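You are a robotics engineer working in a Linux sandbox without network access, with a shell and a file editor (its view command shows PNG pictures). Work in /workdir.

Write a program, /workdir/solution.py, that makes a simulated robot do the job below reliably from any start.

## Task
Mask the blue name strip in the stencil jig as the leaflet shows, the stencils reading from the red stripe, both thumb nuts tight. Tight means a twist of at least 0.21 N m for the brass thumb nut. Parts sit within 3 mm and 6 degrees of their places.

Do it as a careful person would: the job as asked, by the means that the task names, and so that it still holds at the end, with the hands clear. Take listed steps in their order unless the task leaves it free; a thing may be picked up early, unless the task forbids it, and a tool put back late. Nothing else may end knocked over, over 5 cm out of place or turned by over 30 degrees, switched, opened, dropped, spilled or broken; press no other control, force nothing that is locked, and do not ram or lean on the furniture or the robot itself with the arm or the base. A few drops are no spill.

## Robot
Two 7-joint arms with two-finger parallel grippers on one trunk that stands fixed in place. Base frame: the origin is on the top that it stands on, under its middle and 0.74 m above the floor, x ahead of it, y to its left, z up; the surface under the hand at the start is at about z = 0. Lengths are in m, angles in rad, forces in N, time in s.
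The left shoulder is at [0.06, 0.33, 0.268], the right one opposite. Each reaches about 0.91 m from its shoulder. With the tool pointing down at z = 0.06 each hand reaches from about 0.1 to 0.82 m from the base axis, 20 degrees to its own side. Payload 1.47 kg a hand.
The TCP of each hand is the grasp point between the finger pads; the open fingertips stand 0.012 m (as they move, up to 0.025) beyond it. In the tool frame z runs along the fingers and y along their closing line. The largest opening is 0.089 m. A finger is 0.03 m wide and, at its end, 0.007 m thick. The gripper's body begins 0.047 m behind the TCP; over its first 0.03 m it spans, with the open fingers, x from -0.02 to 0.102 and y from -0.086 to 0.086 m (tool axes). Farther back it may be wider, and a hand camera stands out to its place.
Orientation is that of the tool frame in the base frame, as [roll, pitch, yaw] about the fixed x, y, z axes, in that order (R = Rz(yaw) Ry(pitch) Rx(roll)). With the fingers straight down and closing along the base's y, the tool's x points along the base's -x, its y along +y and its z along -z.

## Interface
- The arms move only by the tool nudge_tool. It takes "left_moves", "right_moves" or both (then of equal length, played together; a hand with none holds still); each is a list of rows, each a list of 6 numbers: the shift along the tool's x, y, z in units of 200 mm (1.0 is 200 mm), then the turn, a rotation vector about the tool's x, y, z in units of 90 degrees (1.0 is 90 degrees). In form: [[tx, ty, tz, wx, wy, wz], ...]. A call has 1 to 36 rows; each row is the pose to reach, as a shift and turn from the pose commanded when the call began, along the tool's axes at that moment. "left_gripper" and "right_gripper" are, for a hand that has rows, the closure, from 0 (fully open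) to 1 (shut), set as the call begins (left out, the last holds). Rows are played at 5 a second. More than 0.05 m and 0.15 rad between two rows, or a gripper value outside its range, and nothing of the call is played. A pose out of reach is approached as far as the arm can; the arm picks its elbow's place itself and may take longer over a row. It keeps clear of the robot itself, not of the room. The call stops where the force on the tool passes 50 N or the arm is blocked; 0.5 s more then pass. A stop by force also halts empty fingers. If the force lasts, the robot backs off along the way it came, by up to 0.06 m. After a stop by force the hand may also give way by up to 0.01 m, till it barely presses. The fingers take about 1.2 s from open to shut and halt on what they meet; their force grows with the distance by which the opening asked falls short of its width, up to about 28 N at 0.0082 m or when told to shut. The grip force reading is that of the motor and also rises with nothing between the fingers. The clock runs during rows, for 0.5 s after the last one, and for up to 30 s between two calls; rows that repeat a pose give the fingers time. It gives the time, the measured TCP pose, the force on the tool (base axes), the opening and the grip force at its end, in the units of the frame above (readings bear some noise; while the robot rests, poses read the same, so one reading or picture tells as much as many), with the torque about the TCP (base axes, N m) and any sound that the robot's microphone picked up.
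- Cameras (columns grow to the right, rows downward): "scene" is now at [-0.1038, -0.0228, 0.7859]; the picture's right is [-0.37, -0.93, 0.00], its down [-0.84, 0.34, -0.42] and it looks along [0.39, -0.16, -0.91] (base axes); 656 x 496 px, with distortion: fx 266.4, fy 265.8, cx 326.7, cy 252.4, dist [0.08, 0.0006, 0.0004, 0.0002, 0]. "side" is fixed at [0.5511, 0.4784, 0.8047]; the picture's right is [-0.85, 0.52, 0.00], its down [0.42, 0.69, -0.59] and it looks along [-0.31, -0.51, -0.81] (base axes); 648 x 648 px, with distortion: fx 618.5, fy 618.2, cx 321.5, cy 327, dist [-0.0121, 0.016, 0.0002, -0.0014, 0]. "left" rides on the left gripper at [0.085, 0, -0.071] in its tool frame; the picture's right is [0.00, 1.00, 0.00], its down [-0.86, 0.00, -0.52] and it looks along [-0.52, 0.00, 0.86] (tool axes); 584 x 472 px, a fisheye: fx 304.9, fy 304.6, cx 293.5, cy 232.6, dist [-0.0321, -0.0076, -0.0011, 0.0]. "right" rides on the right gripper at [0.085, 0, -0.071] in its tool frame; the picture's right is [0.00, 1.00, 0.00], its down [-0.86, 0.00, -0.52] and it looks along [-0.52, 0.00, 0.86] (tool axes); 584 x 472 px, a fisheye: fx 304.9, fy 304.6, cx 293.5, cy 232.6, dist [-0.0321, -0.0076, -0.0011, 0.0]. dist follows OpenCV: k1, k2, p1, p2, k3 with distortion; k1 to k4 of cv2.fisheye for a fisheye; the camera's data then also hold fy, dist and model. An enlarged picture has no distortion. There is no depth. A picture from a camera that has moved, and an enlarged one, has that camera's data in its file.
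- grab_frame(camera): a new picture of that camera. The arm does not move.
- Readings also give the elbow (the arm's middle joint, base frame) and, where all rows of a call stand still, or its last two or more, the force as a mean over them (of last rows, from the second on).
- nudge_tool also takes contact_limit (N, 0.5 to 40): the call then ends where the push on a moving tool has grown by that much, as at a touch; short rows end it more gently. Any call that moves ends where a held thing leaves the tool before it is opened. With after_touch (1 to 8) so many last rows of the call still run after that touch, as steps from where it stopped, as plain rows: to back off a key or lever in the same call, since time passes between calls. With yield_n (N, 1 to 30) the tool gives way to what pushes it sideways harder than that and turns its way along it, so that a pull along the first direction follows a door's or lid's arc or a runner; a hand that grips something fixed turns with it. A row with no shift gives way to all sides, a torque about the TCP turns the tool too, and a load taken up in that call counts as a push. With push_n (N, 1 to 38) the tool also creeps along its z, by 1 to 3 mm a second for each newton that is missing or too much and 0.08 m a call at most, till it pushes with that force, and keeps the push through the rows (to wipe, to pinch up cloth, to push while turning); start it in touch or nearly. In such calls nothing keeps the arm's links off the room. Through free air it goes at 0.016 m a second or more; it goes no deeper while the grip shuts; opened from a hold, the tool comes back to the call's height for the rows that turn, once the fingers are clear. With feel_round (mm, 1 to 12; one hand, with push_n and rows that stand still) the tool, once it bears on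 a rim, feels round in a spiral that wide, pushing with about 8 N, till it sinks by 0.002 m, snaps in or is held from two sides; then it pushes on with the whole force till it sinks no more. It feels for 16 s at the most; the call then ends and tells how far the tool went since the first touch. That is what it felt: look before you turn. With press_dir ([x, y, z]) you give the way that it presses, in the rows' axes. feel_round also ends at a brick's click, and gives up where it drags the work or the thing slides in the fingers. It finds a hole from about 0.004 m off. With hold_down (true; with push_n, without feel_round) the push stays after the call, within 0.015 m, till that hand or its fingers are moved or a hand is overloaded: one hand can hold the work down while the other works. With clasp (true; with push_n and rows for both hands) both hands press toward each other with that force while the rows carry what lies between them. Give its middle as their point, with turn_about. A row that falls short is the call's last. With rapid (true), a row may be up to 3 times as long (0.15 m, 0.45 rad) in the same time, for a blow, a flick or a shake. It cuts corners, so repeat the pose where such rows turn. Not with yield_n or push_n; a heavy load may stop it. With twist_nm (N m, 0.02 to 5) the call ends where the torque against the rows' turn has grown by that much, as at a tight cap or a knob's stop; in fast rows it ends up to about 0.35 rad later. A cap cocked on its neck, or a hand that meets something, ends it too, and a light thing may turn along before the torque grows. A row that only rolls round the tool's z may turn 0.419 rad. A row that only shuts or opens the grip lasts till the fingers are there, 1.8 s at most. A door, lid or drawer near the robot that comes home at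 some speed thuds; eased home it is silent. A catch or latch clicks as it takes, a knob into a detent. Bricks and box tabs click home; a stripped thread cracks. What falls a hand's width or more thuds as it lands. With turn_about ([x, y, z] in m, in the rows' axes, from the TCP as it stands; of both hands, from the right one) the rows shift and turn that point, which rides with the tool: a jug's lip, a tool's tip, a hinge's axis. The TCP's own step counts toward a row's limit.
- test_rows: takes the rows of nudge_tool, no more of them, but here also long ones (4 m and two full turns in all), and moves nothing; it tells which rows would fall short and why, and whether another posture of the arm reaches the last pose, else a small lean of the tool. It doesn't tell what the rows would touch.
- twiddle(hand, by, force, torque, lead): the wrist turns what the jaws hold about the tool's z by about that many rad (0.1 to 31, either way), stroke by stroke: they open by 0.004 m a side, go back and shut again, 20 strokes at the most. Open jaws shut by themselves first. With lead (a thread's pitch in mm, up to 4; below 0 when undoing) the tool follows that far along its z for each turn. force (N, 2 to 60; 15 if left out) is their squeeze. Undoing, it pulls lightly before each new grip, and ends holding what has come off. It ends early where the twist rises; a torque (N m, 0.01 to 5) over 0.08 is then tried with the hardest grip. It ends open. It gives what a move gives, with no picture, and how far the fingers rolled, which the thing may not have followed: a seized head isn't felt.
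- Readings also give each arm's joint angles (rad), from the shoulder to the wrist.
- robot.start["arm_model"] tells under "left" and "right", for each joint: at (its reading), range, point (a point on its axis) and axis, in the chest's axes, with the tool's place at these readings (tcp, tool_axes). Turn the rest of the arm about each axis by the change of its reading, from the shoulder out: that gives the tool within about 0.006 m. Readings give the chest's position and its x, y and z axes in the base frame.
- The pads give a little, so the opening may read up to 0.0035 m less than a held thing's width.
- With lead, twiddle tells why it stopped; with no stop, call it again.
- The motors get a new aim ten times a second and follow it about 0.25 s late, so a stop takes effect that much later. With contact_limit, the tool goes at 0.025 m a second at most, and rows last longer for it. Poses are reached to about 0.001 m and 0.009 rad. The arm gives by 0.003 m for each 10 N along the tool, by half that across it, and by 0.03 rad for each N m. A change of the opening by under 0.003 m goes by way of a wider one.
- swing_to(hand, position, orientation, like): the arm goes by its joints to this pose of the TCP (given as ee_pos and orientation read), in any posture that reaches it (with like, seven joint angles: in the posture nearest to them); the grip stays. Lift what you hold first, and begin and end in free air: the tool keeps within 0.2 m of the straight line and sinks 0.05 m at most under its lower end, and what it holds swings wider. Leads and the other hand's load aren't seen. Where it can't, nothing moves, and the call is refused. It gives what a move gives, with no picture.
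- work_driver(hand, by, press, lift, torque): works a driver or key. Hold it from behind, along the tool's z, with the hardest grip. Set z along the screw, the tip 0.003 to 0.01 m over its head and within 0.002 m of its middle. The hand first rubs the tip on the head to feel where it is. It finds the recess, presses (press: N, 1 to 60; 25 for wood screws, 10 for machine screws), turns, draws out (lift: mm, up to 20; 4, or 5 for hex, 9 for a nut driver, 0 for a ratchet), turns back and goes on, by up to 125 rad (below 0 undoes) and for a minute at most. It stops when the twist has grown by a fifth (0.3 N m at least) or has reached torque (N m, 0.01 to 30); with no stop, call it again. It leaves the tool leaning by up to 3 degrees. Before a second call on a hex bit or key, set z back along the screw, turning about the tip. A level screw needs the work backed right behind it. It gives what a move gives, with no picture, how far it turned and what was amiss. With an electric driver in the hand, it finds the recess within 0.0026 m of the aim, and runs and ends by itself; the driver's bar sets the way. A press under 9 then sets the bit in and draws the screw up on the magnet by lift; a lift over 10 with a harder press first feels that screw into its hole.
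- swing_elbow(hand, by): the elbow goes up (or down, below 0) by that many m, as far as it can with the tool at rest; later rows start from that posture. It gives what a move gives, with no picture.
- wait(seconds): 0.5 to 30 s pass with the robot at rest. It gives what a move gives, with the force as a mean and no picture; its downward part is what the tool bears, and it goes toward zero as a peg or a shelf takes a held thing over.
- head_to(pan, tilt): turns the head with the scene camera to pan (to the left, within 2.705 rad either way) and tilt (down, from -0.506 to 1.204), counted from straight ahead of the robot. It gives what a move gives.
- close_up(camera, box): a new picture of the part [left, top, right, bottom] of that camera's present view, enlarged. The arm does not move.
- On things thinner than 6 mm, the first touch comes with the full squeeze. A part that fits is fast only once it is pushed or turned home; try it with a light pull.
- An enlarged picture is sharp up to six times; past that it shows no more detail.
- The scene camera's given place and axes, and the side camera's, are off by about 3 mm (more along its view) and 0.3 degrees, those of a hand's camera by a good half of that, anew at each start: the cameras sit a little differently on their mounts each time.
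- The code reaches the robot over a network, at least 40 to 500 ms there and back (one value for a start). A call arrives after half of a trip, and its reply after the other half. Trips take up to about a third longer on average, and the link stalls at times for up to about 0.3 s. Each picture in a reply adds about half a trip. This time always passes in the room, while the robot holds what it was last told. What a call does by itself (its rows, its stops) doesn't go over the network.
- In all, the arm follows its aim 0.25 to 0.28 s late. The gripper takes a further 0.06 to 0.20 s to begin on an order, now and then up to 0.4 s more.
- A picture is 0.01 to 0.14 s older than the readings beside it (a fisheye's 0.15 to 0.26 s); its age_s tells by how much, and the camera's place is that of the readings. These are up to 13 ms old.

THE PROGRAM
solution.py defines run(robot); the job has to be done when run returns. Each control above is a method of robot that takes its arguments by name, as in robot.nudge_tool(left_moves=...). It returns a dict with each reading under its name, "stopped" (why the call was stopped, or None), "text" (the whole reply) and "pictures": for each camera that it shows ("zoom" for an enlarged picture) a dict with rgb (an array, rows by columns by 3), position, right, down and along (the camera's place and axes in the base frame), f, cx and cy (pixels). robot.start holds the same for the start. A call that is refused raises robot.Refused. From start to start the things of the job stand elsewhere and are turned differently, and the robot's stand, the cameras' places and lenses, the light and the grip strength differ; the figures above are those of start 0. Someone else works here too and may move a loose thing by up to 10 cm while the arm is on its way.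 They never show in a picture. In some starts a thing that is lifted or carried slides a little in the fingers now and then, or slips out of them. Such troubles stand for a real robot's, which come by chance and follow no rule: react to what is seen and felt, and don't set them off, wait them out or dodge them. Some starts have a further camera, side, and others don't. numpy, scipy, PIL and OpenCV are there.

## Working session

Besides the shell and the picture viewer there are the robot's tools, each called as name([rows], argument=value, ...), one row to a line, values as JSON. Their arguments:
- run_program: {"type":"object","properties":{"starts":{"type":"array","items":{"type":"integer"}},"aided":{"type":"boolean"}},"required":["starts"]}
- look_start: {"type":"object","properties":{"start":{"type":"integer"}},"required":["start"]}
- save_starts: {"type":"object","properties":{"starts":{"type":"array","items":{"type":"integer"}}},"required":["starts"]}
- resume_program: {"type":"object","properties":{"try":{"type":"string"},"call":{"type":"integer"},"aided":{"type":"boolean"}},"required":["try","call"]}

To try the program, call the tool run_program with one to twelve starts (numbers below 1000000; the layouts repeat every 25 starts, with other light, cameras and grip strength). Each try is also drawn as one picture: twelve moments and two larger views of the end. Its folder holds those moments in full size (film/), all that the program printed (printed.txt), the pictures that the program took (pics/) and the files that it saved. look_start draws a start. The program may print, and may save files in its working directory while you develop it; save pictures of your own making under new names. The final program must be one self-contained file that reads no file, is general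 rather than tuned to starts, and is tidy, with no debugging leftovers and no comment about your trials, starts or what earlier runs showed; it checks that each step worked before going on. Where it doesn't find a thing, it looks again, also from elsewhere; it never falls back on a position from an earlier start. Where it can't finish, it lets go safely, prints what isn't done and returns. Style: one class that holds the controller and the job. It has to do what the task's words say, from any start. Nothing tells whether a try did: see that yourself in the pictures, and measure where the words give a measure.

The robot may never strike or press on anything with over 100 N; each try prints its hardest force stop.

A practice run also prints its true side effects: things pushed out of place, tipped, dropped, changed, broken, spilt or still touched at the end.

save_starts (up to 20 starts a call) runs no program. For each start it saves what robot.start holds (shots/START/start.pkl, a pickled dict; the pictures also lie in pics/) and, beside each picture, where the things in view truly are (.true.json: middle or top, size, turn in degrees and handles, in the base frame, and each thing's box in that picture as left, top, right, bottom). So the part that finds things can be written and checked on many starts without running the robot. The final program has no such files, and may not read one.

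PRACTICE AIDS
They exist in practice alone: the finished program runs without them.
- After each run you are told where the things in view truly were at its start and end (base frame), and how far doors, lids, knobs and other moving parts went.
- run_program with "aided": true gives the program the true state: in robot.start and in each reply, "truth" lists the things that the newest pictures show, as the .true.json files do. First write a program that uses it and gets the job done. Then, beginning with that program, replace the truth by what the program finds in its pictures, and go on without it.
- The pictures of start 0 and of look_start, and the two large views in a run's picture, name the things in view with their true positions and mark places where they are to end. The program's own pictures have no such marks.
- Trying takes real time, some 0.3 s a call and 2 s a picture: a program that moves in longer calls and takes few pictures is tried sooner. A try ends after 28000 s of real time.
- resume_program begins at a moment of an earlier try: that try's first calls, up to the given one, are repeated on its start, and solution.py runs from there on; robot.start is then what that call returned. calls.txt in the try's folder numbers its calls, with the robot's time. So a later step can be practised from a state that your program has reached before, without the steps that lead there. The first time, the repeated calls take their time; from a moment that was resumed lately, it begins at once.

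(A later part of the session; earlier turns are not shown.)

```bash
cd /workdir; cat src/a_head.py src/b_kin.py src/c_motion.py
```

```text
"""Masks the blue name strip in the stencil jig, as the leaflet shows.

The strip goes between the pegs, six stencils go over it, the frame goes on the studs and two thumb nuts
clamp it.  Parts are found by colour and shape, then measured by fitting their edges in the hand cameras'
pictures: where they lie, again in the fingers, and once more after they are let go.

Poses are 4x4 matrices in the base frame, lengths are in metres.  The jig's frame has x in the reading
direction, y away from the red stripe and z up from the table.  A part's frame is at the middle of its box.
"""
import itertools
import time
from collections import Counter

import cv2
import numpy as np
from scipy.sparse.csgraph import dijkstra
from scipy.spatial.transform import Rotation

HANDS = ("left", "right")

# The parts: half sizes, and the places where they belong in the jig's frame.
HALF = {"strip": (0.12, 0.022, 0.0095), "stencil": (0.0195, 0.0265, 0.01),
        "frame": (0.165, 0.04, 0.005), "nut": (0.015, 0.015, 0.0085)}
SMALL = ("stencil", "nut")
LEAFLET = ("arrow", "one", "zero", "zero", "letter", "star")
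SLOT_PITCH = 0.04
STUD_X = 0.146
BOARD_TOP = 0.009
SEAT_Z = {"strip": 0.0305, "stencil": 0.033, "frame": 0.048, "nut": 0.0615}
THREAD_LENGTH = 0.0075
THREAD_PITCH_MM = 1.25

# Twists at the wrist in N m: the least that counts as tight, with room for the reading's noise, and the one aimed at.
ENOUGH_TWIST = 0.25
AMPLE_TWIST = 0.4

# The leaflet's steps: the kind of part, its name and its place along the jig.
STEPS = [("strip", "strip", 0.0), *[("stencil", name, (slot - 2.5) * SLOT_PITCH) for slot, name in enumerate(LEAFLET)],
         ("frame", "frame", 0.0), ("nut", "nut", -STUD_X), ("nut", "nut", STUD_X)]

# The places in the jig's frame from over which the parts are looked for.
LOOKOUTS = [(-0.25, -0.08), (0.25, -0.08), (0, -0.22), (0, 0.05), (-0.25, -0.28), (0.25, -0.28), (-0.42, 0.1),
            (0.42, 0.1)]

# The stencils' cut-outs in millimetres, upright as they are read.
GLYPHS = {"arrow": [[(-9, -13), (12, 0), (-9, 13)]],
          "one": [[(5, 14), (-1, 14), (-8, 8), (-8, 3), (-1, 7), (-1, -14), (5, -14)]],
          "zero": [[(side * x, side * y) for x, y in ((1.5, -14), (6, -14), (11, -9), (11, 9), (6, 14), (1.5, 14),
                                                      (1.5, 9), (6, 6.5), (6, -6.5), (1.5, -9))] for side in (1, -1)],
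          "letter": [[(-11, -14), (-5, -14), (-5, 14), (-11, 14)],
                     [(-3, 0), (5, -14), (12, -14), (4, 0), (12, 14), (5, 14)]],
          "star": [[(0, 13.3), (-4, 4.3), (-13.8, 3.3), (-6.3, -3.3), (-8.5, -12.9), (0, -8), (8.5, -12.9),
                    (6.3, -3.3), (13.8, 3.3), (4, 4.3)]]}

# Weights on the logarithms of red, green and blue that set each thing off from its surroundings.
CUES = {"stripe": (1.5, -1.5, 0), "strip": (-2, 0, 2), "stencil": (-2, 4, -2), "nut": (-2, 4, -2),
        "frame": (-3.5, 0, 0)}

# How a loose part may lie, as turns about its x and y: flat, leaning on an edge, on a side or upside down.
ATTITUDES = {"strip": [(0, 0), (0.25, 0), (-0.25, 0), (1.57, 0)], "frame": [(0, 0), (0.22, 0), (-0.22, 0)],
             "stencil": [*itertools.product((0, 0.28, -0.28), repeat=2), (1.57, 0), (-1.57, 0), (0, 1.3), (0, -1.3),
                         (0, 1.8), (0, -1.8), (3.14, 0)],
             "nut": [(0, 0), (0.5, 0), (-0.5, 0), (1.57, 0), (-1.57, 0), (3.14, 0)]}

# How far a fit searches for edges, round by round: first by colour, then for edges of any sort.
FINE = (0.002, 0.001, 0.001, 0.0005, 0.0005)
RADII = {"strip": ((0.008, 0.005, 0.003), FINE), "stencil": ((0.003, 0.002), FINE), "nut": ((0.003, 0.002), FINE),
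         "frame": ((), (0.006, 0.006, 0.004, 0.003) + FINE)}

# How far a fit may move a part from where it starts, as shifts and turns: a loose one, and one in the fingers.
LOOSE = (0.01, 0.01, 0.01, 0.2, 0.2, 0.2)
LEVEL = (0.01, 0.01, 0.0003, 0.003, 0.003, 0.2)
IN_FINGERS = {"strip": (0.005, 0.0005, 0.002, 0.01, 0.1, 0.005), "stencil": (0.005, 0.0005, 0.005, 0.02, 0.1, 0.01),
              "frame": (0.005, 0.0005, 0.002, 0.01, 0.1, 0.005), "nut": (0.003, 0.0005, 0.0001, 0.02, 0.1, 0.1)}

# Slides in the fingers from which a fit starts, as a shift and a turn about the closing line.
SLIDES = [((x, 0, z), turn) for turn in (0, 0.15, -0.15) for z in (0, 0.005) for x in (0, 0.006, -0.006)]

# Where a part is aimed beside its seat, try by try.
DITHERS = [(0, 0), (0, 0), (0.0007, 0.0007), (-0.0007, -0.0007), (0.0007, -0.0007), (-0.0007, 0.0007)]

# Fixed things round the jig, in its frame: (middle, half size, lean about x).
ROOM = [((0, 0, -0.1), (3, 3, 0.1), 0),                     # table
        ((0, 0.1, 0.0045), (0.37, 0.265, 0.0045), 0),       # work board
        ((0, 0.335, 0.087), (0.212, 0.103, 0.161), -0.524),  # leaflet
        ((0, 0.57, 0), (3, 0.2, 3), 0),                     # wall behind the leaflet
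        ((0.89, 0, 0), (0.2, 3, 3), 0),                     # wall to the right
        ((0.32, -0.11, 0.013), (0.05, 0.006, 0.004), 0),    # the frame's rests
        ((0.32, 0.15, 0.013), (0.05, 0.006, 0.004), 0),
        ((0, 0, 0.011), (0.17, 0.055, 0.011), 0),           # jig plate
        ((0, 0, 0.008), (0.181, 0.066, 0.008), 0),          # corner blocks
        ((0, 0, 0.026), (0.129, 0.033, 0.004), 0),          # pegs and end bars
        ((-STUD_X, 0, 0.032), (0.011, 0.011, 0.011), 0),    # spacers
        ((STUD_X, 0, 0.032), (0.011, 0.011, 0.011), 0),
        ((-STUD_X, 0, 0.05), (0.004, 0.004, 0.013), 0),     # studs
        ((STUD_X, 0, 0.05), (0.004, 0.004, 0.013), 0)]

# The head's pole between the arms, in the base frame: (middle, half size, lean about y).
POLE = [((0, 0, 0.025), (0.052, 0.052, 0.025), 0), ((-0.019, 0, 0.075), (0.091, 0.03, 0.035), 0),
        ((-0.085, 0, 0.41), (0.022, 0.022, 0.31), -0.245), ((-0.16, 0, 0.8), (0.12, 0.12, 0.12), 0)]

# Balls that cover the upright right arm, from its foot: (link, x, y, z, radius).  The left is its mirror.
LIMBS = np.array([
    (0, 0, 0, -0.01, 0.066), (0, 0, 0, 0.05, 0.053), (0, 0, 0, 0.095, 0.053), (0, 0, 0, 0.14, 0.053),
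    (0, 0, 0, 0.185, 0.053), (1, 0, 0, 0.23, 0.053), (1, 0, 0, 0.268, 0.055), (1, 0, 0.045, 0.268, 0.052),
    (2, 0, 0.095, 0.268, 0.055), (2, 0, 0.105, 0.32, 0.047), (2, 0, 0.09, 0.375, 0.047),
    (2, 0, 0.035, 0.41, 0.05), (2, 0, 0, 0.45, 0.05), (3, 0.01, 0, 0.5, 0.05), (3, 0.0525, 0.03, 0.561, 0.05),
    (4, 0.0525, -0.05, 0.561, 0.05), (4, 0.025, -0.06, 0.615, 0.047), (4, -0.005, -0.04, 0.665, 0.047),
    (4, -0.025, 0, 0.715, 0.048), (5, -0.025, -0.01, 0.77, 0.046), (5, -0.02, -0.055, 0.81, 0.042),
    (5, -0.02, -0.065, 0.86, 0.04), (5, -0.025, -0.05, 0.9035, 0.044), (6, -0.025, 0, 0.9035, 0.045),
    (6, -0.025, 0.045, 0.9035, 0.045), (6, -0.07, 0.035, 0.9, 0.043), (6, -0.101, 0, 0.89, 0.045),
    (6, -0.101, 0, 0.935, 0.043), (6, -0.101, 0, 0.975, 0.042)])
PARKED = np.array([-2.8, -0.35, 0, 0.9, 0, 2.59, 0])

# The gripper, in the tool's frame.
OPENING = 0.089
RETREAT = {"strip": 0.17, "stencil": 0.08, "frame": 0.17, "nut": 0.08}
PALM = np.array([(0, 0.022, -0.08, 0.036), (0, -0.022, -0.08, 0.036), (0, 0.014, -0.125, 0.043),
                 (0, -0.014, -0.125, 0.043), (0.092, 0, -0.08, 0.02), (0.062, 0, -0.103, 0.018),
                 (-0.038, 0, -0.1, 0.027)])
CAMERA_PLACE = np.array([0.085, 0, -0.07])
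CAMERA_AXES = np.array([[0, -0.8558, -0.5173], [1, 0, 0], [0, -0.5173, 0.8558]])
ANGLES = np.linspace(0, 1.45, 1500)


class StencilJob:
    """The controller of the two arms, and the job."""

    def __init__(self, robot):
        self.robot = robot
        self.state = robot.start
        self.arms = {hand: self.read_arm(hand) for hand in HANDS}
        self.aim = {hand: self.tool(hand) for hand in HANDS}
        self.mount = {hand: np.eye(4) for hand in HANDS}
        self.held = {hand: None for hand in HANDS}
        self.models = self.build_models()
        self.jig = None
        self.loose = []
        self.seated = []
        self.setbacks = []
        self.home = {}

    # ------------------------------------------------------------------ geometry

    @staticmethod
    def pose(place=(0, 0, 0), turn=(0, 0, 0)):
        """A pose from a place and a rotation vector or matrix."""
        result = np.eye(4)
        turn = np.asarray(turn, float)
        result[:3, :3] = turn if turn.ndim == 2 else cv2.Rodrigues(turn)[0]
        result[:3, 3] = place
        return result

    @staticmethod
    def apply(pose, points):
        return np.asarray(points) @ pose[:3, :3].T + pose[:3, 3]

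    @staticmethod
    def between(first, second):
        """The shift and the rotation vector from one pose to another, in the axes of the first."""
        step = np.linalg.inv(first) @ second
        return np.r_[step[:3, 3], Rotation.from_matrix(step[:3, :3]).as_rotvec()]

    def raised(self, pose, height):
        return self.pose((0, 0, height)) @ pose

    def pointing_down(self, place, yaw, lean=0.0):
        """A tool pose with the camera on the side that yaw gives; lean turns the camera's view downward."""
        return self.pose(place, (0, 0, yaw)) @ self.pose(turn=(np.pi, 0, 0)) @ self.pose(turn=(0, lean, 0))

    # ------------------------------------------------------------------ kinematics

    def read_arm(self, hand):
        """The joints' twists, the tool and the covering balls of an arm, for all joints at zero."""
        start = self.robot.start
        model = start["arm_model"][hand]
        chest = self.pose(start["chest position"], np.array(start["chest axes"], float).T)
        axes = np.array(model["axis"]) @ chest[:3, :3].T
        axes /= np.linalg.norm(axes, axis=1)[:, None]
        points = self.apply(chest, model["point"])
        back = np.eye(4)
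        twists = np.zeros((7, 4, 4))
        for i in range(7):
            axis, point = back[:3, :3] @ axes[i], self.apply(back, points[i])
            twists[i, :3, :3] = np.cross(np.eye(3), axis)
            twists[i, :3, 3] = np.cross(point, axis)
            back = self.pose(point, -model["at"][i] * axis) @ self.pose(-point) @ back
        axes_now = Rotation.from_matrix(np.array(model["tool_axes"]).T).as_matrix()
        foot = points[0] * (1, 1, 0)
        side = 1 if hand == "right" else -1
        return {"twists": twists, "tool": back @ chest @ self.pose(model["tcp"], axes_now), "foot": foot,
                "side": side, "range": np.array(model["range"]), "balls": foot + LIMBS[:, 1:4] * (1, side, 1)}

    def links(self, hand, joints):
        """For each posture the poses of the eight links, and the tool's."""
        arm = self.arms[hand]
        angle = np.atleast_2d(joints)[:, :, None, None]
        steps = np.eye(4) + np.sin(angle) * arm["twists"] + (1 - np.cos(angle)) * (arm["twists"] @ arm["twists"])
        frames = [np.broadcast_to(np.eye(4), (len(angle), 4, 4))]
        for i in range(7):
            frames.append(frames[-1] @ steps[:, i])
        return np.stack(frames, 1), frames[-1] @ arm["tool"]

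    def converge(self, hand, targets, joints):
        """Damped least squares from the given postures; returns them and whether each reached its target."""
        arm = self.arms[hand]
        axes = arm["twists"][:, [2, 0, 1], [1, 2, 0]]
        points = np.cross(axes, arm["twists"][:, :3, 3])
        low, high = arm["range"][:, 0] + 0.08, arm["range"][:, 1] - 0.08
        for _ in range(30):
            frames, tools = self.links(hand, joints)
            turn = Rotation.from_matrix(targets[:, :3, :3] @ tools[:, :3, :3].transpose(0, 2, 1)).as_rotvec()
            error = np.c_[targets[:, :3, 3] - tools[:, :3, 3], 0.3 * turn]
            axis = np.einsum("njab,jb->nja", frames[:, :7, :3, :3], axes)
            point = np.einsum("njab,jb->nja", frames[:, :7, :3, :3], points) + frames[:, :7, :3, 3]
            jacobian = np.concatenate([np.cross(axis, tools[:, None, :3, 3] - point), 0.3 * axis], 2)
            jacobian[(joints <= low) | (joints >= high)] *= 0.1
            square = jacobian.transpose(0, 2, 1) @ jacobian + 1e-4 * np.eye(6)
            step = (jacobian @ np.linalg.solve(square, error[:, :, None]))[:, :, 0]
            step /= np.maximum(1, np.abs(step).max(1) / 0.4)[:, None]
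            joints = np.clip(joints + step, low, high)
        return joints, np.linalg.norm(error, axis=1) < 2e-4

    def postures(self, hand, targets):
        """Several postures for each tool pose, with the elbow in different places, and their costs."""
        arm = self.arms[hand]
        targets = np.array(targets)
        swivels = np.array([(0, 0.1), (0.7, 0.4), (-0.7, 0.4), (1.5, 0.6), (-1.5, 0.6), (0.9, -0.6), (-0.9, -0.6)])
        wrist = targets[:, :3, 3] - 0.2 * targets[:, :3, 2] - arm["foot"]
        seeds = np.zeros((len(targets), len(swivels), 7))
        seeds[..., 0] = arm["side"] * np.arctan2(wrist[:, 1:2], wrist[:, :1]) + swivels[:, 0]
        seeds[..., 1], seeds[..., 2], seeds[..., 3], seeds[..., 5] = swivels[:, 1], -swivels[:, 0], 2.0, 1.0
        seeds = seeds.reshape(-1, 7)
        goals = np.repeat(targets, len(swivels), 0)
        rest = self.links(hand, seeds)[1][:, :3, :3].transpose(0, 2, 1) @ goals[:, :3, :3]
        seeds[:, 6] = arm["side"] * np.arctan2(rest[:, 1, 0] - rest[:, 0, 1], rest[:, 0, 0] + rest[:, 1, 1])
        joints, reached = self.converge(hand, goals, np.clip(seeds, -2.8, 2.8))
        room = np.minimum(joints - arm["range"][:, 0], arm["range"][:, 1] - joints)
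        cost = (0.3 * np.abs(joints[:, 2]) + 0.3 * np.abs(joints[:, 4]) + 0.1 * np.abs(joints[:, 6])
                + 4 * np.maximum(0, 0.45 - room).sum(1) + 3 * np.maximum(0, 0.7 - joints[:, 3]))
        cost[~reached] = np.inf
        return joints.reshape(len(targets), -1, 7), cost.reshape(len(targets), -1)

    # ------------------------------------------------------------------ clearance

    @staticmethod
    def fingertip(width):
        """How far the fingertips stand beyond the tool's point at this opening."""
        return np.sqrt(0.055 ** 2 - (width / 2 - 0.009) ** 2) - 0.03

    def gripper_balls(self, width):
        tip, gap = self.fingertip(width), width / 2
        finger = [(x, gap + 0.0035, tip - 0.0035, 0.0038) for x in (-0.012, -0.004, 0.004, 0.012)]
        finger += [(x, gap + 0.006, tip - depth, 0.007) for x in (-0.009, 0, 0.009) for depth in (0.014, 0.027)]
        finger += [(0, gap + 0.014, tip - 0.047, 0.019), (0, gap + 0.021, -0.067, 0.021)]
        return np.vstack([finger, np.array(finger) * (1, -1, 1, 1), PALM])

    def part_balls(self, kind, pose):
        half = np.array(HALF[kind])
        radius = half[2]
        spans = [np.linspace(radius - h, h - radius, int(h / 0.012) + 2) for h in half[:2]]
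        points = self.apply(pose, [(x, y, 0) for x in spans[0] for y in spans[1][[0, -1]]])
        return np.c_[points, np.full(len(points), radius + 0.001)]

    def obstacles(self, skip=()):
        """Everything that stands still, as boxes: their inverse poses and half sizes."""
        boxes = [(self.pose(middle, (0, lean, 0)), half) for middle, half, lean in POLE]
        if self.jig is None:
            boxes += [(self.pose(), (3, 3, 0.1)), (self.pose((1.45, 0, 0)), (1, 3, 0.29))]
        else:
            boxes += [(self.jig @ self.pose(middle, (lean, 0, 0)), half) for middle, half, lean in ROOM]
        boxes += [(part["pose"], HALF[part["kind"]]) for part in self.loose + self.seated
                  if not any(part is other for other in skip)]
        return np.linalg.inv([pose for pose, _ in boxes]), np.array([half for _, half in boxes])

    @staticmethod
    def gaps(centres, radii, boxes):
        """For each set of balls its least distance from the boxes."""
        inverse, half = boxes
        local = centres @ inverse[:, :3, :3].reshape(-1, 3).T + inverse[:, :3, 3].ravel()
        outside = np.maximum(np.abs(local) - half.ravel(), 0).reshape(*centres.shape[:2], -1, 3)
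        return (np.sqrt(np.einsum("...i,...i", outside, outside).min(2)) - radii).min(1)

    def tool_gaps(self, tools, balls, boxes):
        tools = np.asarray(tools)
        centres = balls[:, :3] @ tools[:, :3, :3].transpose(0, 2, 1) + tools[:, None, :3, 3]
        return self.gaps(centres, balls[:, 3], boxes)

    def arm_balls(self, hand, joints, hand_balls):
        """The middles of the balls that cover an arm in each posture, and their radii."""
        frames, tools = self.links(hand, joints)
        frames = frames[:, LIMBS[:, 0].astype(int)]
        limbs = np.einsum("nsab,sb->nsa", frames[..., :3, :3], self.arms[hand]["balls"]) + frames[..., :3, 3]
        ends = hand_balls[:, :3] @ tools[:, :3, :3].transpose(0, 2, 1) + tools[:, None, :3, 3]
        return np.concatenate([limbs, ends], 1), np.r_[LIMBS[:, 4], hand_balls[:, 3]]

    def carried_balls(self, hand):
        balls = self.gripper_balls(self.state[hand + "_grip_width"])
        part = self.held[hand]
        return balls if part is None else np.vstack([balls, self.part_balls(part["kind"], part["in_hand"])])

    def clearance(self, hand, joints, hand_balls, boxes, other_joints=None):
        """For each posture the least gap to the room, to the other arm and to the arm's own lower links."""
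        centres, radii = self.arm_balls(hand, joints, hand_balls)
        link = np.r_[LIMBS[:, 0], np.full(len(hand_balls), 8)]
        padded = radii + np.where(link < 8, 0.012, 0)
        gap = self.gaps(centres[:, link >= 2], padded[link >= 2], boxes)
        other = HANDS[hand == "left"]
        others, other_radii = self.arm_balls(other, self.joints(other) if other_joints is None else other_joints,
                                             self.carried_balls(other))
        for mine, theirs, size in ((link >= 2, others, other_radii + 0.024),
                                   (link >= 6, centres[:, link <= 2], radii[link <= 2] - 0.004)):
            square = ((centres[:, mine] ** 2).sum(2)[:, :, None] + (theirs ** 2).sum(2)[:, None]
                      - 2 * centres[:, mine] @ theirs.transpose(0, 2, 1))
            gap = np.minimum(gap, (np.sqrt(np.abs(square)) - size - padded[mine, None]).min((1, 2)))
        return gap

    # ------------------------------------------------------------------ motion

    def tool(self, hand):
        turn = Rotation.from_euler("xyz", self.state[hand + "_orientation"]).as_matrix()
        return self.pose(self.state[hand + "_ee_pos"], turn)

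    def joints(self, hand):
        return np.array(self.state[hand + "_joint angles"], float)

    @staticmethod
    def steps(first, second):
        """Postures along the straight way in joint space."""
        count = int(np.abs(second - first) @ (0.6, 0.6, 0.4, 0.4, 0.25, 0.25, 0.15) / 0.03) + 3
        return np.linspace(first, second, count)

    def route(self, hand, goal):
        """Postures through which the arm reaches the goal without touching anything, or None."""
        start, balls, boxes = self.joints(hand), self.carried_balls(hand), self.obstacles()
        ends = np.array([start, goal])
        near_ends = np.minimum(self.clearance(hand, ends, balls, boxes) - 0.002, 0.012)

        def free(first, second):
            way = self.steps(first, second)
            distance = np.abs(way[:, None] - ends).max(2)
            needed = np.minimum((near_ends + 0.04 * distance).min(1), 0.012)
            return (self.clearance(hand, way, balls, boxes) >= needed).all()

        if free(start, goal):
            return [goal]
        lifted = [self.raised(tool, height) for tool in self.links(hand, ends)[1] for height in (0.05, 0.12, 0.25)]
        above, reached = self.converge(hand, np.array(lifted), np.repeat(ends, 3, 0))
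        folded = [(turn, shoulder, 0, elbow, 0, np.pi - shoulder - elbow, wrist)
                  for turn in (start[0], (start[0] + goal[0]) / 2, goal[0], 0.2)
                  for shoulder, elbow in ((-0.9, 2.6), (-0.6, 2.0), (-0.2, 2.3), (-0.35, 0.9), (0.1, 1.8), (0, 1.2))
                  for wrist in (start[6], (start[6] + goal[6]) / 2, goal[6])]
        vias = np.vstack([above[reached], folded])
        nodes = np.vstack([ends, vias[self.clearance(hand, vias, balls, boxes) > 0.012]])
        lengths = np.linalg.norm((nodes[:, None] - nodes) * (1, 1, 1, 1, 0.6, 0.6, 0.4), axis=2) + 0.3
        lengths[0, 1] = lengths[1, 0] = 0
        checked = set()
        for _ in range(400):
            before = dijkstra(lengths, indices=1, return_predecessors=True)[1]
            if before[0] < 0:
                return None
            path = [0]
            while path[-1] != 1:
                path.append(before[path[-1]])
            for a, b in zip(path, path[1:]):
                if (a, b) not in checked and not free(nodes[a], nodes[b]):
                    lengths[a, b] = lengths[b, a] = 0
                    break
                checked.add((a, b))
            else:
                return list(nodes[path[1:]])
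        return None

    def swing(self, hand, goal):
        """Goes straight in joint space, in pieces over which the tool stays near a straight line."""
        way = self.steps(self.joints(hand), goal)
        tools = self.links(hand, way)[1]
        places = tools[:, :3, 3]
        bow = np.linalg.norm(places - np.linspace(places[0], places[-1], len(way)), axis=1).max()
        if bow > 0.14 or places[:, 2].min() < min(places[0, 2], places[-1, 2]) - 0.03:
            return self.swing(hand, way[len(way) // 2]) and self.swing(hand, goal)
        try:
            self.state = self.robot.swing_to(
                hand=hand, position=places[-1].tolist(), like=goal.tolist(),
                orientation=Rotation.from_matrix(tools[-1, :3, :3]).as_euler("xyz").tolist())
        except self.robot.Refused:
            self.setbacks.append((hand, tools[-1]))
            return False
        return self.arrived(hand, tools[-1])

    def arrived(self, hand, target):
        """Tells whether the last move reached its target, and notes where the arm now aims."""
        error = self.between(self.tool(hand), target)
        there = not self.state["stopped"] and np.linalg.norm(error[:3]) < 0.004 and np.linalg.norm(error[3:]) < 0.04
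        self.aim[hand] = target if there else self.tool(hand)
        if not (there or self.state["stopped"]):
            self.setbacks.append((hand, target))
        return there

    def travel(self, hand, goal):
        path = self.route(hand, goal)
        return path is not None and all(self.swing(hand, joints) for joints in path)

    def nudge(self, hand, poses, **options):
        """Plays tool poses as rows."""
        units = np.repeat([0.2, np.pi / 2], 3)
        options[hand + "_moves"] = [(self.between(self.aim[hand], pose) / units).tolist() for pose in poses]
        self.state = self.robot.nudge_tool(**options)
        return self.arrived(hand, poses[-1])

    def glide(self, hand, target, stride=0.025, **options):
        """Moves the tool along a straight line; false where a touch or the arm's reach ended the move."""
        whole = self.between(self.aim[hand], target)
        count = int(max(np.linalg.norm(whole[:3]) / stride, np.linalg.norm(whole[3:]) / 0.1)) + 1
        poses = [self.aim[hand] @ self.pose(*np.split(whole * (i + 1) / count, 2)) for i in range(count)]
        return all(self.nudge(hand, poses[i:i + 36], **options) for i in range(0, count, 36))

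    def set_opening(self, hand, width):
        closure = float(np.clip(1 - width / OPENING, 0, 1))
        self.nudge(hand, [self.aim[hand]] * 2, **{hand + "_gripper": closure})

    def make_way(self, hand):
        """Parks the other arm."""
        other = HANDS[hand == "left"]
        return np.abs(self.joints(other) - PARKED).max() < 0.1 or self.travel(other, PARKED)

    def free_postures(self, hand, tools, balls, boxes):
        """For each tool pose the best posture that touches nothing once the other arm is parked, and its cost."""
        joints, cost = self.postures(hand, tools)
        found = np.isfinite(cost)
        if found.any():
            gap = self.clearance(hand, joints[found], balls, boxes, PARKED)
            limbs = self.clearance(hand, joints[found], PALM, boxes, PARKED)
            cost[found] += np.where(gap > 0.0005, 40 * np.maximum(0, 0.025 - limbs), np.inf)
        for pose in [pose for which, pose in self.setbacks if which == hand]:
            offset = np.linalg.inv(pose) @ tools
            alike = np.trace(offset[:, :3, :3], axis1=1, axis2=2) > 1 + 2 * np.cos(0.4)
            cost[alike & (np.linalg.norm(offset[:, :3, 3], axis=1) < 0.1)] += 1.5
        best = np.arange(len(cost)), cost.argmin(1)
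        return joints[best], cost[best]

    def effort(self, hand, joints):
        return 0.15 * np.abs(joints - self.joints(hand)).max(-1)
```

```bash
cd /workdir; cat src/d_pictures.py src/e_fit.py
```

```text
    # ------------------------------------------------------------------ pictures

    def view(self, camera, picture):
        """A picture with its camera's data, ready for use."""
        axes = Rotation.from_matrix(np.array([picture["right"], picture["down"], picture["along"]]).T).as_matrix()
        rgb = cv2.GaussianBlur(np.asarray(picture["rgb"], np.float32), (0, 0), 0.7)
        k, reach = picture.get("dist"), np.tan(ANGLES)
        if picture.get("model") == "fisheye":
            reach = ANGLES * (1 + k[0] * ANGLES ** 2 + k[1] * ANGLES ** 4 + k[2] * ANGLES ** 6)
        elif k is not None:
            reach = np.maximum.accumulate(reach * (1 + k[0] * reach ** 2 + k[1] * reach ** 4))
        return {"camera": camera, "given": self.pose(picture["position"], axes), "rgb": rgb, "reach": reach,
                "focal": np.array([picture["f"], picture.get("fy", picture["f"])]),
                "centre": np.array([picture["cx"], picture["cy"]]), "size": np.array(rgb.shape[1::-1]),
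                "round": picture.get("model") == "fisheye", "opening": self.state.get(camera + "_grip_width")}

    def eye(self, view):
        """The pose of the camera that took a view."""
        return view["given"] @ self.mount.get(view["camera"], np.eye(4))

    def project(self, view, points):
        local = self.apply(np.linalg.inv(self.eye(view)), points)
        radius = np.hypot(local[..., 0], local[..., 1]) + 1e-9
        reach = np.interp(np.arctan2(radius, local[..., 2]), ANGLES, view["reach"])
        return local[..., :2] * (reach / radius)[..., None] * view["focal"] + view["centre"]

    def rays(self, view, spots):
        flat = (np.asarray(spots, float) - view["centre"]) / view["focal"]
        reach = np.linalg.norm(flat, axis=-1, keepdims=True) + 1e-9
        angle = np.interp(reach, view["reach"], ANGLES)
        return np.concatenate([flat / reach * np.sin(angle), np.cos(angle)], -1) @ self.eye(view)[:3, :3].T

    def ground(self, view, spots, height):
        """Where the lines of sight through some spots of a picture meet a level plane."""
        rays, eye = self.rays(view, spots), self.eye(view)[:3, 3]
        return eye + rays * ((height - eye[2]) / np.minimum(rays[..., 2:], -0.01))

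    @staticmethod
    def colours(view, spots):
        spots = spots.astype(np.float32)
        return cv2.remap(view["rgb"], spots[..., 0], spots[..., 1], cv2.INTER_LINEAR, borderMode=cv2.BORDER_REPLICATE)

    @staticmethod
    def cue(kind, rgb):
        """How much colours look like those of a kind of part; glare counts toward brass."""
        glare = np.clip((rgb[..., :2].min(-1) - 235) / 15, 0, 1) if kind == "nut" else 0
        return np.log(rgb + 10) @ np.array(CUES[kind], np.float32) + glare

    def in_sight(self, view, points):
        """Whether points lie within a picture and are not behind the gripper that carries its camera."""
        spots = self.project(view, points)
        seen = ((spots > 3) & (spots < view["size"] - 4)).all(-1)
        if view["camera"] in HANDS:
            eye = self.eye(view)
            tool = view["given"] @ np.linalg.inv(self.pose(CAMERA_PLACE, CAMERA_AXES))
            gap, tip = view["opening"] / 2, self.fingertip(view["opening"])
            boxes = [(-0.03, 0.03, -0.1, 0.1, -0.12, -0.045)]
            for side in (1, -1):
                boxes += [(-0.016, 0.016, *sorted(side * np.array([gap + 0.0005, gap + 0.014])), -0.05, tip + 0.001),
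                          (-0.02, 0.02, *sorted(side * np.array([gap + 0.004, gap + 0.045])), -0.08, tip - 0.034)]
            solids = self.solids([(self.rectangle(*box[:4]), *box[4:]) for box in boxes])
            seen &= ~self.blocked(solids, tool, points, eye[:3, 3])
            if view["round"]:
                seen &= np.linalg.norm(spots - view["centre"], axis=-1) < 0.97 * view["focal"][0]
        return seen

    def photo(self, camera):
        time.sleep(0.3)
        return self.view(camera, self.robot.grab_frame(camera=camera)["pictures"][camera])

    def zoom(self, camera, points):
        """An enlarged picture of the part of a hand camera's view that holds these points."""
        whole = self.view(camera, self.robot.start["pictures"][camera])
        whole["given"] = self.tool(camera) @ self.pose(CAMERA_PLACE, CAMERA_AXES)
        spots = self.project(whole, points)
        side = np.ptp(spots, axis=0).max() + 12
        if side > 330:
            return self.photo(camera)
        side = max(side, 90)
        corner = np.clip((spots.min(0) + spots.max(0) - side) / 2, 0, whole["size"] - side - 1)
        time.sleep(0.3)
        reply = self.robot.close_up(camera=camera, box=[int(v) for v in (*corner, *(corner + side))])
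        return self.view(camera, reply["pictures"]["zoom"])

    def look_at(self, point, distance, hands=HANDS, yaws=None):
        """Brings a hand's camera to where it sees a point from above; returns that hand, or None."""
        yaws = np.arange(12) * np.pi / 6 if yaws is None else yaws
        boxes, choices = self.obstacles(), []
        for penalty, lean, slant in ((0, 0.25, 0.2), (0.3, 0, 0.45), (1.0, -0.25, 0.7), (0.8, 0.54, -0.15)):
            sight = np.array([-np.sin(slant + lean), 0, np.cos(slant + lean)])
            line = CAMERA_PLACE + np.arange(0.03, distance - 0.07, 0.02)[:, None] * sight
            balls = np.vstack([self.gripper_balls(OPENING) + (0, 0, 0, 0.015), np.c_[line, np.full(len(line), 0.02)]])
            back = self.pose(-CAMERA_PLACE - distance * sight)
            tools = [self.pointing_down(point, yaw, lean) @ back for yaw in yaws]
            for hand in hands:
                joints, cost = self.free_postures(hand, tools, balls, boxes)
                cost = cost + penalty + self.effort(hand, joints)
                choices += [(c, hand, q) for c, q in zip(cost, joints) if np.isfinite(c)]
        for _, hand, joints in sorted(choices, key=lambda choice: choice[0])[:4]:
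            if self.make_way(hand) and self.travel(hand, joints):
                return hand
        return None

    # ------------------------------------------------------------------ shapes and their edges

    @staticmethod
    def rectangle(x0, x1, y0, y1):
        return np.array([(x0, y0), (x1, y0), (x1, y1), (x0, y1)], float)

    @staticmethod
    def polygon(x, radius, corners=16):
        angles = (np.arange(corners) + 0.5) * 2 * np.pi / corners
        return np.c_[x + radius * np.cos(angles), radius * np.sin(angles)]

    @staticmethod
    def solids(prisms):
        """The bounding planes of convex prisms (outline, bottom, top), and where each prism's planes begin."""
        planes = []
        for outline, bottom, top in prisms:
            sides = np.roll(outline, -1, 0) - outline
            normals = sides[:, ::-1] * (1, -1) / np.linalg.norm(sides, axis=1)[:, None]
            walls = np.c_[normals, np.zeros(len(sides)), (normals * outline).sum(1)]
            planes.append(np.vstack([walls, (0, 0, 1, top), (0, 0, -1, -bottom)]))
        return np.vstack(planes), np.cumsum([0] + [len(group) for group in planes[:-1]])

    def blocked(self, solids, pose, points, eye, beyond=0.0):
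        """Whether the lines of sight to points, carried on by a share beyond them, pass through solids."""
        planes, starts = solids
        inverse = np.linalg.inv(pose)
        here = self.apply(inverse, points) @ planes[:, :3].T - planes[:, 3] + 0.0002
        slope = self.apply(inverse, eye) @ planes[:, :3].T - planes[:, 3] + 0.0002 - here
        crossing = -here / np.where(np.abs(slope) < 1e-9, 1e-9, slope)
        enter = np.maximum.reduceat(np.where(slope <= -1e-9, crossing, -beyond), starts, -1)
        leave = np.minimum.reduceat(np.where(slope > -1e-9, crossing, 1), starts, -1)
        return (enter < leave).any(-1)

    def model(self, kind, prisms, spacing, holes=(), body=None):
        """Points along the edges of prisms (outline, bottom, top, weight) and round the mouths of their holes."""
        rows = []

        def add(first, second, normal, other, weight):
            length = np.linalg.norm(np.subtract(second, first))
            count = int(length / spacing) + 1
            weight *= min(1.0, 1.5 * length / count / spacing, np.sqrt(12 / count))
            for share in (np.arange(count) + 0.5) / count:
                rows.append([*(np.array(first) * (1 - share) + np.array(second) * share),
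                             *np.subtract(second, first) / length, *normal, *other, weight])

        up = np.array([0, 0, 1.0])
        for outline, bottom, top, weight in [*prisms, *[(ring[::-1], None, z, w) for ring, z, w in holes]]:
            ahead = np.roll(outline, -1, 0)
            normals = np.cross(np.c_[ahead - outline, np.zeros(len(outline))], up)
            normals /= np.linalg.norm(normals, axis=1)[:, None]
            for i, (a, b) in enumerate(zip(outline, ahead)):
                add((*a, top), (*b, top), normals[i], up * (np.sign(top) if bottom is None else 1), weight)
                if bottom is not None and top - bottom > 0.001:
                    add((*a, bottom), (*b, bottom), normals[i], -up, 0.4 * weight)
                    add((*a, bottom), (*a, top), normals[i], normals[i - 1], 0.4 * weight)
        rows = np.array(rows)
        return {"kind": kind, "points": rows[:, :3], "along": rows[:, 3:6], "normals": rows[:, 6:12].reshape(-1, 2, 3),
                "weight": rows[:, 12], "solids": self.solids([prism[:3] for prism in body or prisms]),
                "bodies": [np.array([(*xy, z) for xy in prism[0] for z in prism[1:3]]) for prism in body or prisms]}

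    def build_models(self):
        box, ring = self.rectangle, self.polygon
        stencil = [(box(-0.0195, 0.0195, -0.0265, 0.0265), 0.007, 0.01, 1),
                   (box(-0.0145, 0.0145, 0.0226, 0.0263), -0.0095, 0.007, 0.25),
                   (box(-0.0145, 0.0145, -0.0263, -0.0226), -0.0095, 0.007, 0.25)]
        bars = [side * bar for side in (1, -1)
                for bar in (box(-0.1644, 0.1644, 0.019, 0.0398), box(0.1167, 0.1644, -0.0398, 0.0398))]
        stripe = (box(-0.1403, 0.1403, -0.052, -0.044), 0.0208, 0.0211, 1)
        jig = [stripe, (box(-0.1693, 0.1693, -0.0544, 0.0544), 0.009, 0.0208, 0.6)]
        for x in (-1, 1):
            jig += [(box(0.1245 * x - 0.0037, 0.1245 * x + 0.0037, -0.0192, 0.0192), 0.0208, 0.028, 1),
                    (ring(STUD_X * x, 0.011), 0.0208, 0.0427, 2)]
        models = {
            "stripe": self.model("stripe", [stripe], 0.004),
            "jig": self.model("stripe", jig, 0.005),
            "strip": self.model("strip", [(box(-0.1193, 0.1193, -0.0214, 0.0214), -0.0095, 0.0095, 1)], 0.005),
            "stencil": self.model("stencil", stencil, 0.003),
            "frame": self.model("frame", [(box(-0.1644, 0.1644, -0.0398, 0.0398), -0.005, 0.005, 1)], 0.006,
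                                [(box(-0.1167, 0.1167, -0.019, 0.019), 0.005, 1), (ring(STUD_X, 0.005, 8), 0.005, 2),
                                 (ring(-STUD_X, 0.005, 8), 0.005, 2)], [(bar, -0.005, 0.005) for bar in bars]),
            "nut": self.model("nut", [(ring(0, 0.0146, 12), -0.0035, 0.0085, 1), (ring(0, 0.009), -0.0085, -0.003, 1)],
                              0.002, [(ring(0, 0.0045, 12), 0.0085, 0.6), (ring(0, 0.0045, 12), -0.0085, 0.6)])}
        for name, rings in GLYPHS.items():
            holes = [(np.array(outline) / 1000, 0.01, 1) for outline in rings]
            models[name] = self.model("stencil", stencil, 0.003, holes)
            models[name + " glyph"] = self.model("stencil", [], 0.002, holes, stencil)
        return models

    def edge_offsets(self, view, model, pose, radius, by_colour):
        """For the visible points of a model: how far across its edge the nearest edge of the picture lies.

        By colour, only the outline is used, and only steps away from the part's own colour count.
        Returns the points, the directions across, the offsets, the size of a pixel there and the weights.
        """
        eye = self.eye(view)[:3, 3]
        points, normals = self.apply(pose, model["points"]), model["normals"] @ pose[:3, :3].T
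        sight = (eye - points) / np.linalg.norm(eye - points, axis=1)[:, None]
        across = np.cross(model["along"] @ pose[:3, :3].T, sight)
        length = np.linalg.norm(across, axis=1)
        across *= (np.sign((across * normals.sum(1)).sum(1)) / (length + 1e-9))[:, None]
        facing = (normals * sight[:, None]).sum(2)
        use = (facing.max(1) > 0.03) & (length > 0.25)
        use &= (facing.min(1) < 0) | ((normals[:, 0] * normals[:, 1]).sum(1) < 0.5)
        use[use] = self.in_sight(view, points[use]) & ~self.blocked(model["solids"], pose, points[use], eye)
        for solids, where in view.get("blockers", ()):
            use[use] = ~self.blocked(solids, where, points[use], eye)
        if by_colour:
            use[use] = ~self.blocked(model["solids"], pose, points[use] + 0.0002 * across[use], eye, 1.0)
        points, across, weight = points[use], across[use], model["weight"][use]
        if len(points) < 8:
            return points, across, np.full(len(points), np.nan), np.ones(len(points)), weight
        spots = self.project(view, points)
        drift = (self.project(view, points + 1e-4 * across) - spots) / 1e-4
        pixel = 1 / (np.linalg.norm(drift, axis=1) + 1e-6)
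        offsets = np.arange(-12, 13) * np.maximum(radius / 10, 0.6 * pixel)[:, None]
        profile = self.colours(view, spots[:, None] + offsets[..., None] * drift[:, None])
        if by_colour:
            cue = self.cue(model["kind"], profile)
            step, least = cue[:, :-2] - cue[:, 2:], 0.04
        else:
            step = np.linalg.norm(profile[:, :-2] - profile[:, 2:], axis=2)
            step, least = step / (profile.mean((1, 2))[:, None] + 25), 0.035
        before, peak, after = step[:, :-2], step[:, 1:-1], step[:, 2:]
        offsets = offsets[:, 2:-2]
        nearness = np.exp(-0.5 * (offsets / np.maximum(0.7 * radius, 1.2 * pixel)[:, None]) ** 2)
        merit = np.where((peak >= before) & (peak > after) & (peak > least), np.abs(peak) ** 0.7 * nearness, 0)
        best = np.arange(len(points)), merit.argmax(1)
        shift = 0.5 * (before - after)[best] / np.minimum((before - 2 * peak + after)[best], -1e-9)
        found = offsets[best] + shift * (offsets[:, 1] - offsets[:, 0])
        return points, across, np.where(merit[best] > 0, found, np.nan), pixel, weight

    @staticmethod
    def leverage(frame, points, across):
        """How the edges' offsets answer to shifts and turns in a frame's axes."""
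        return np.c_[across @ frame[:3, :3], np.cross(points - frame[:3, 3], across) @ frame[:3, :3]]

    @staticmethod
    def solve(lever, edges, radius, spread, strayed):
        """The step that best takes up the edges' offsets, leaving out missing edges and playing down far ones."""
        offsets, pixel, weight = edges[2:]
        noise, stiffness = np.hypot(0.4 * pixel, 0.12 * radius), 1 / np.array(spread, float) ** 2
        step = np.zeros(len(stiffness))
        for _ in range(4):
            trust = 0.3 * weight / noise ** 2 / (1 + ((offsets - lever @ step) / (2 * noise)) ** 2) ** 1.5
            weighted = lever.T * np.nan_to_num(trust)
            step = np.linalg.solve(weighted @ lever + np.diag(stiffness),
                                   weighted @ np.nan_to_num(offsets) - stiffness * strayed)
        return step

    def refine(self, view, model, pose, spread, coarse=(), fine=(), axes=None):
        """Moves a model onto a picture's edges, first by colour and then by all edges, for each search radius.

        The spread tells how far it may stray, in shifts and turns of the given axes or else of its own.
        """
        first = frame = self.pose(pose[:3, 3], pose[:3, :3] if axes is None else axes)
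        for by_colour, radius in [(True, r) for r in coarse] + [(False, r) for r in fine]:
            edges = self.edge_offsets(view, model, frame @ np.linalg.inv(first) @ pose, radius, by_colour)
            step = self.solve(self.leverage(frame, *edges[:2]), edges, radius, spread, self.between(first, frame))
            frame = frame @ self.pose(step[:3], step[3:])
        return frame @ np.linalg.inv(first) @ pose

    def agreement(self, view, model, pose):
        """The share of a model's visible edges that a picture bears out."""
        _, _, offsets, pixel, weight = self.edge_offsets(view, model, pose, 0.0005, False)
        good = np.nan_to_num(np.exp(-0.5 * (offsets / np.hypot(0.7 * pixel, 0.0002)) ** 2))
        return good @ weight / (weight.sum() + 0.02 * model["weight"].sum())
```

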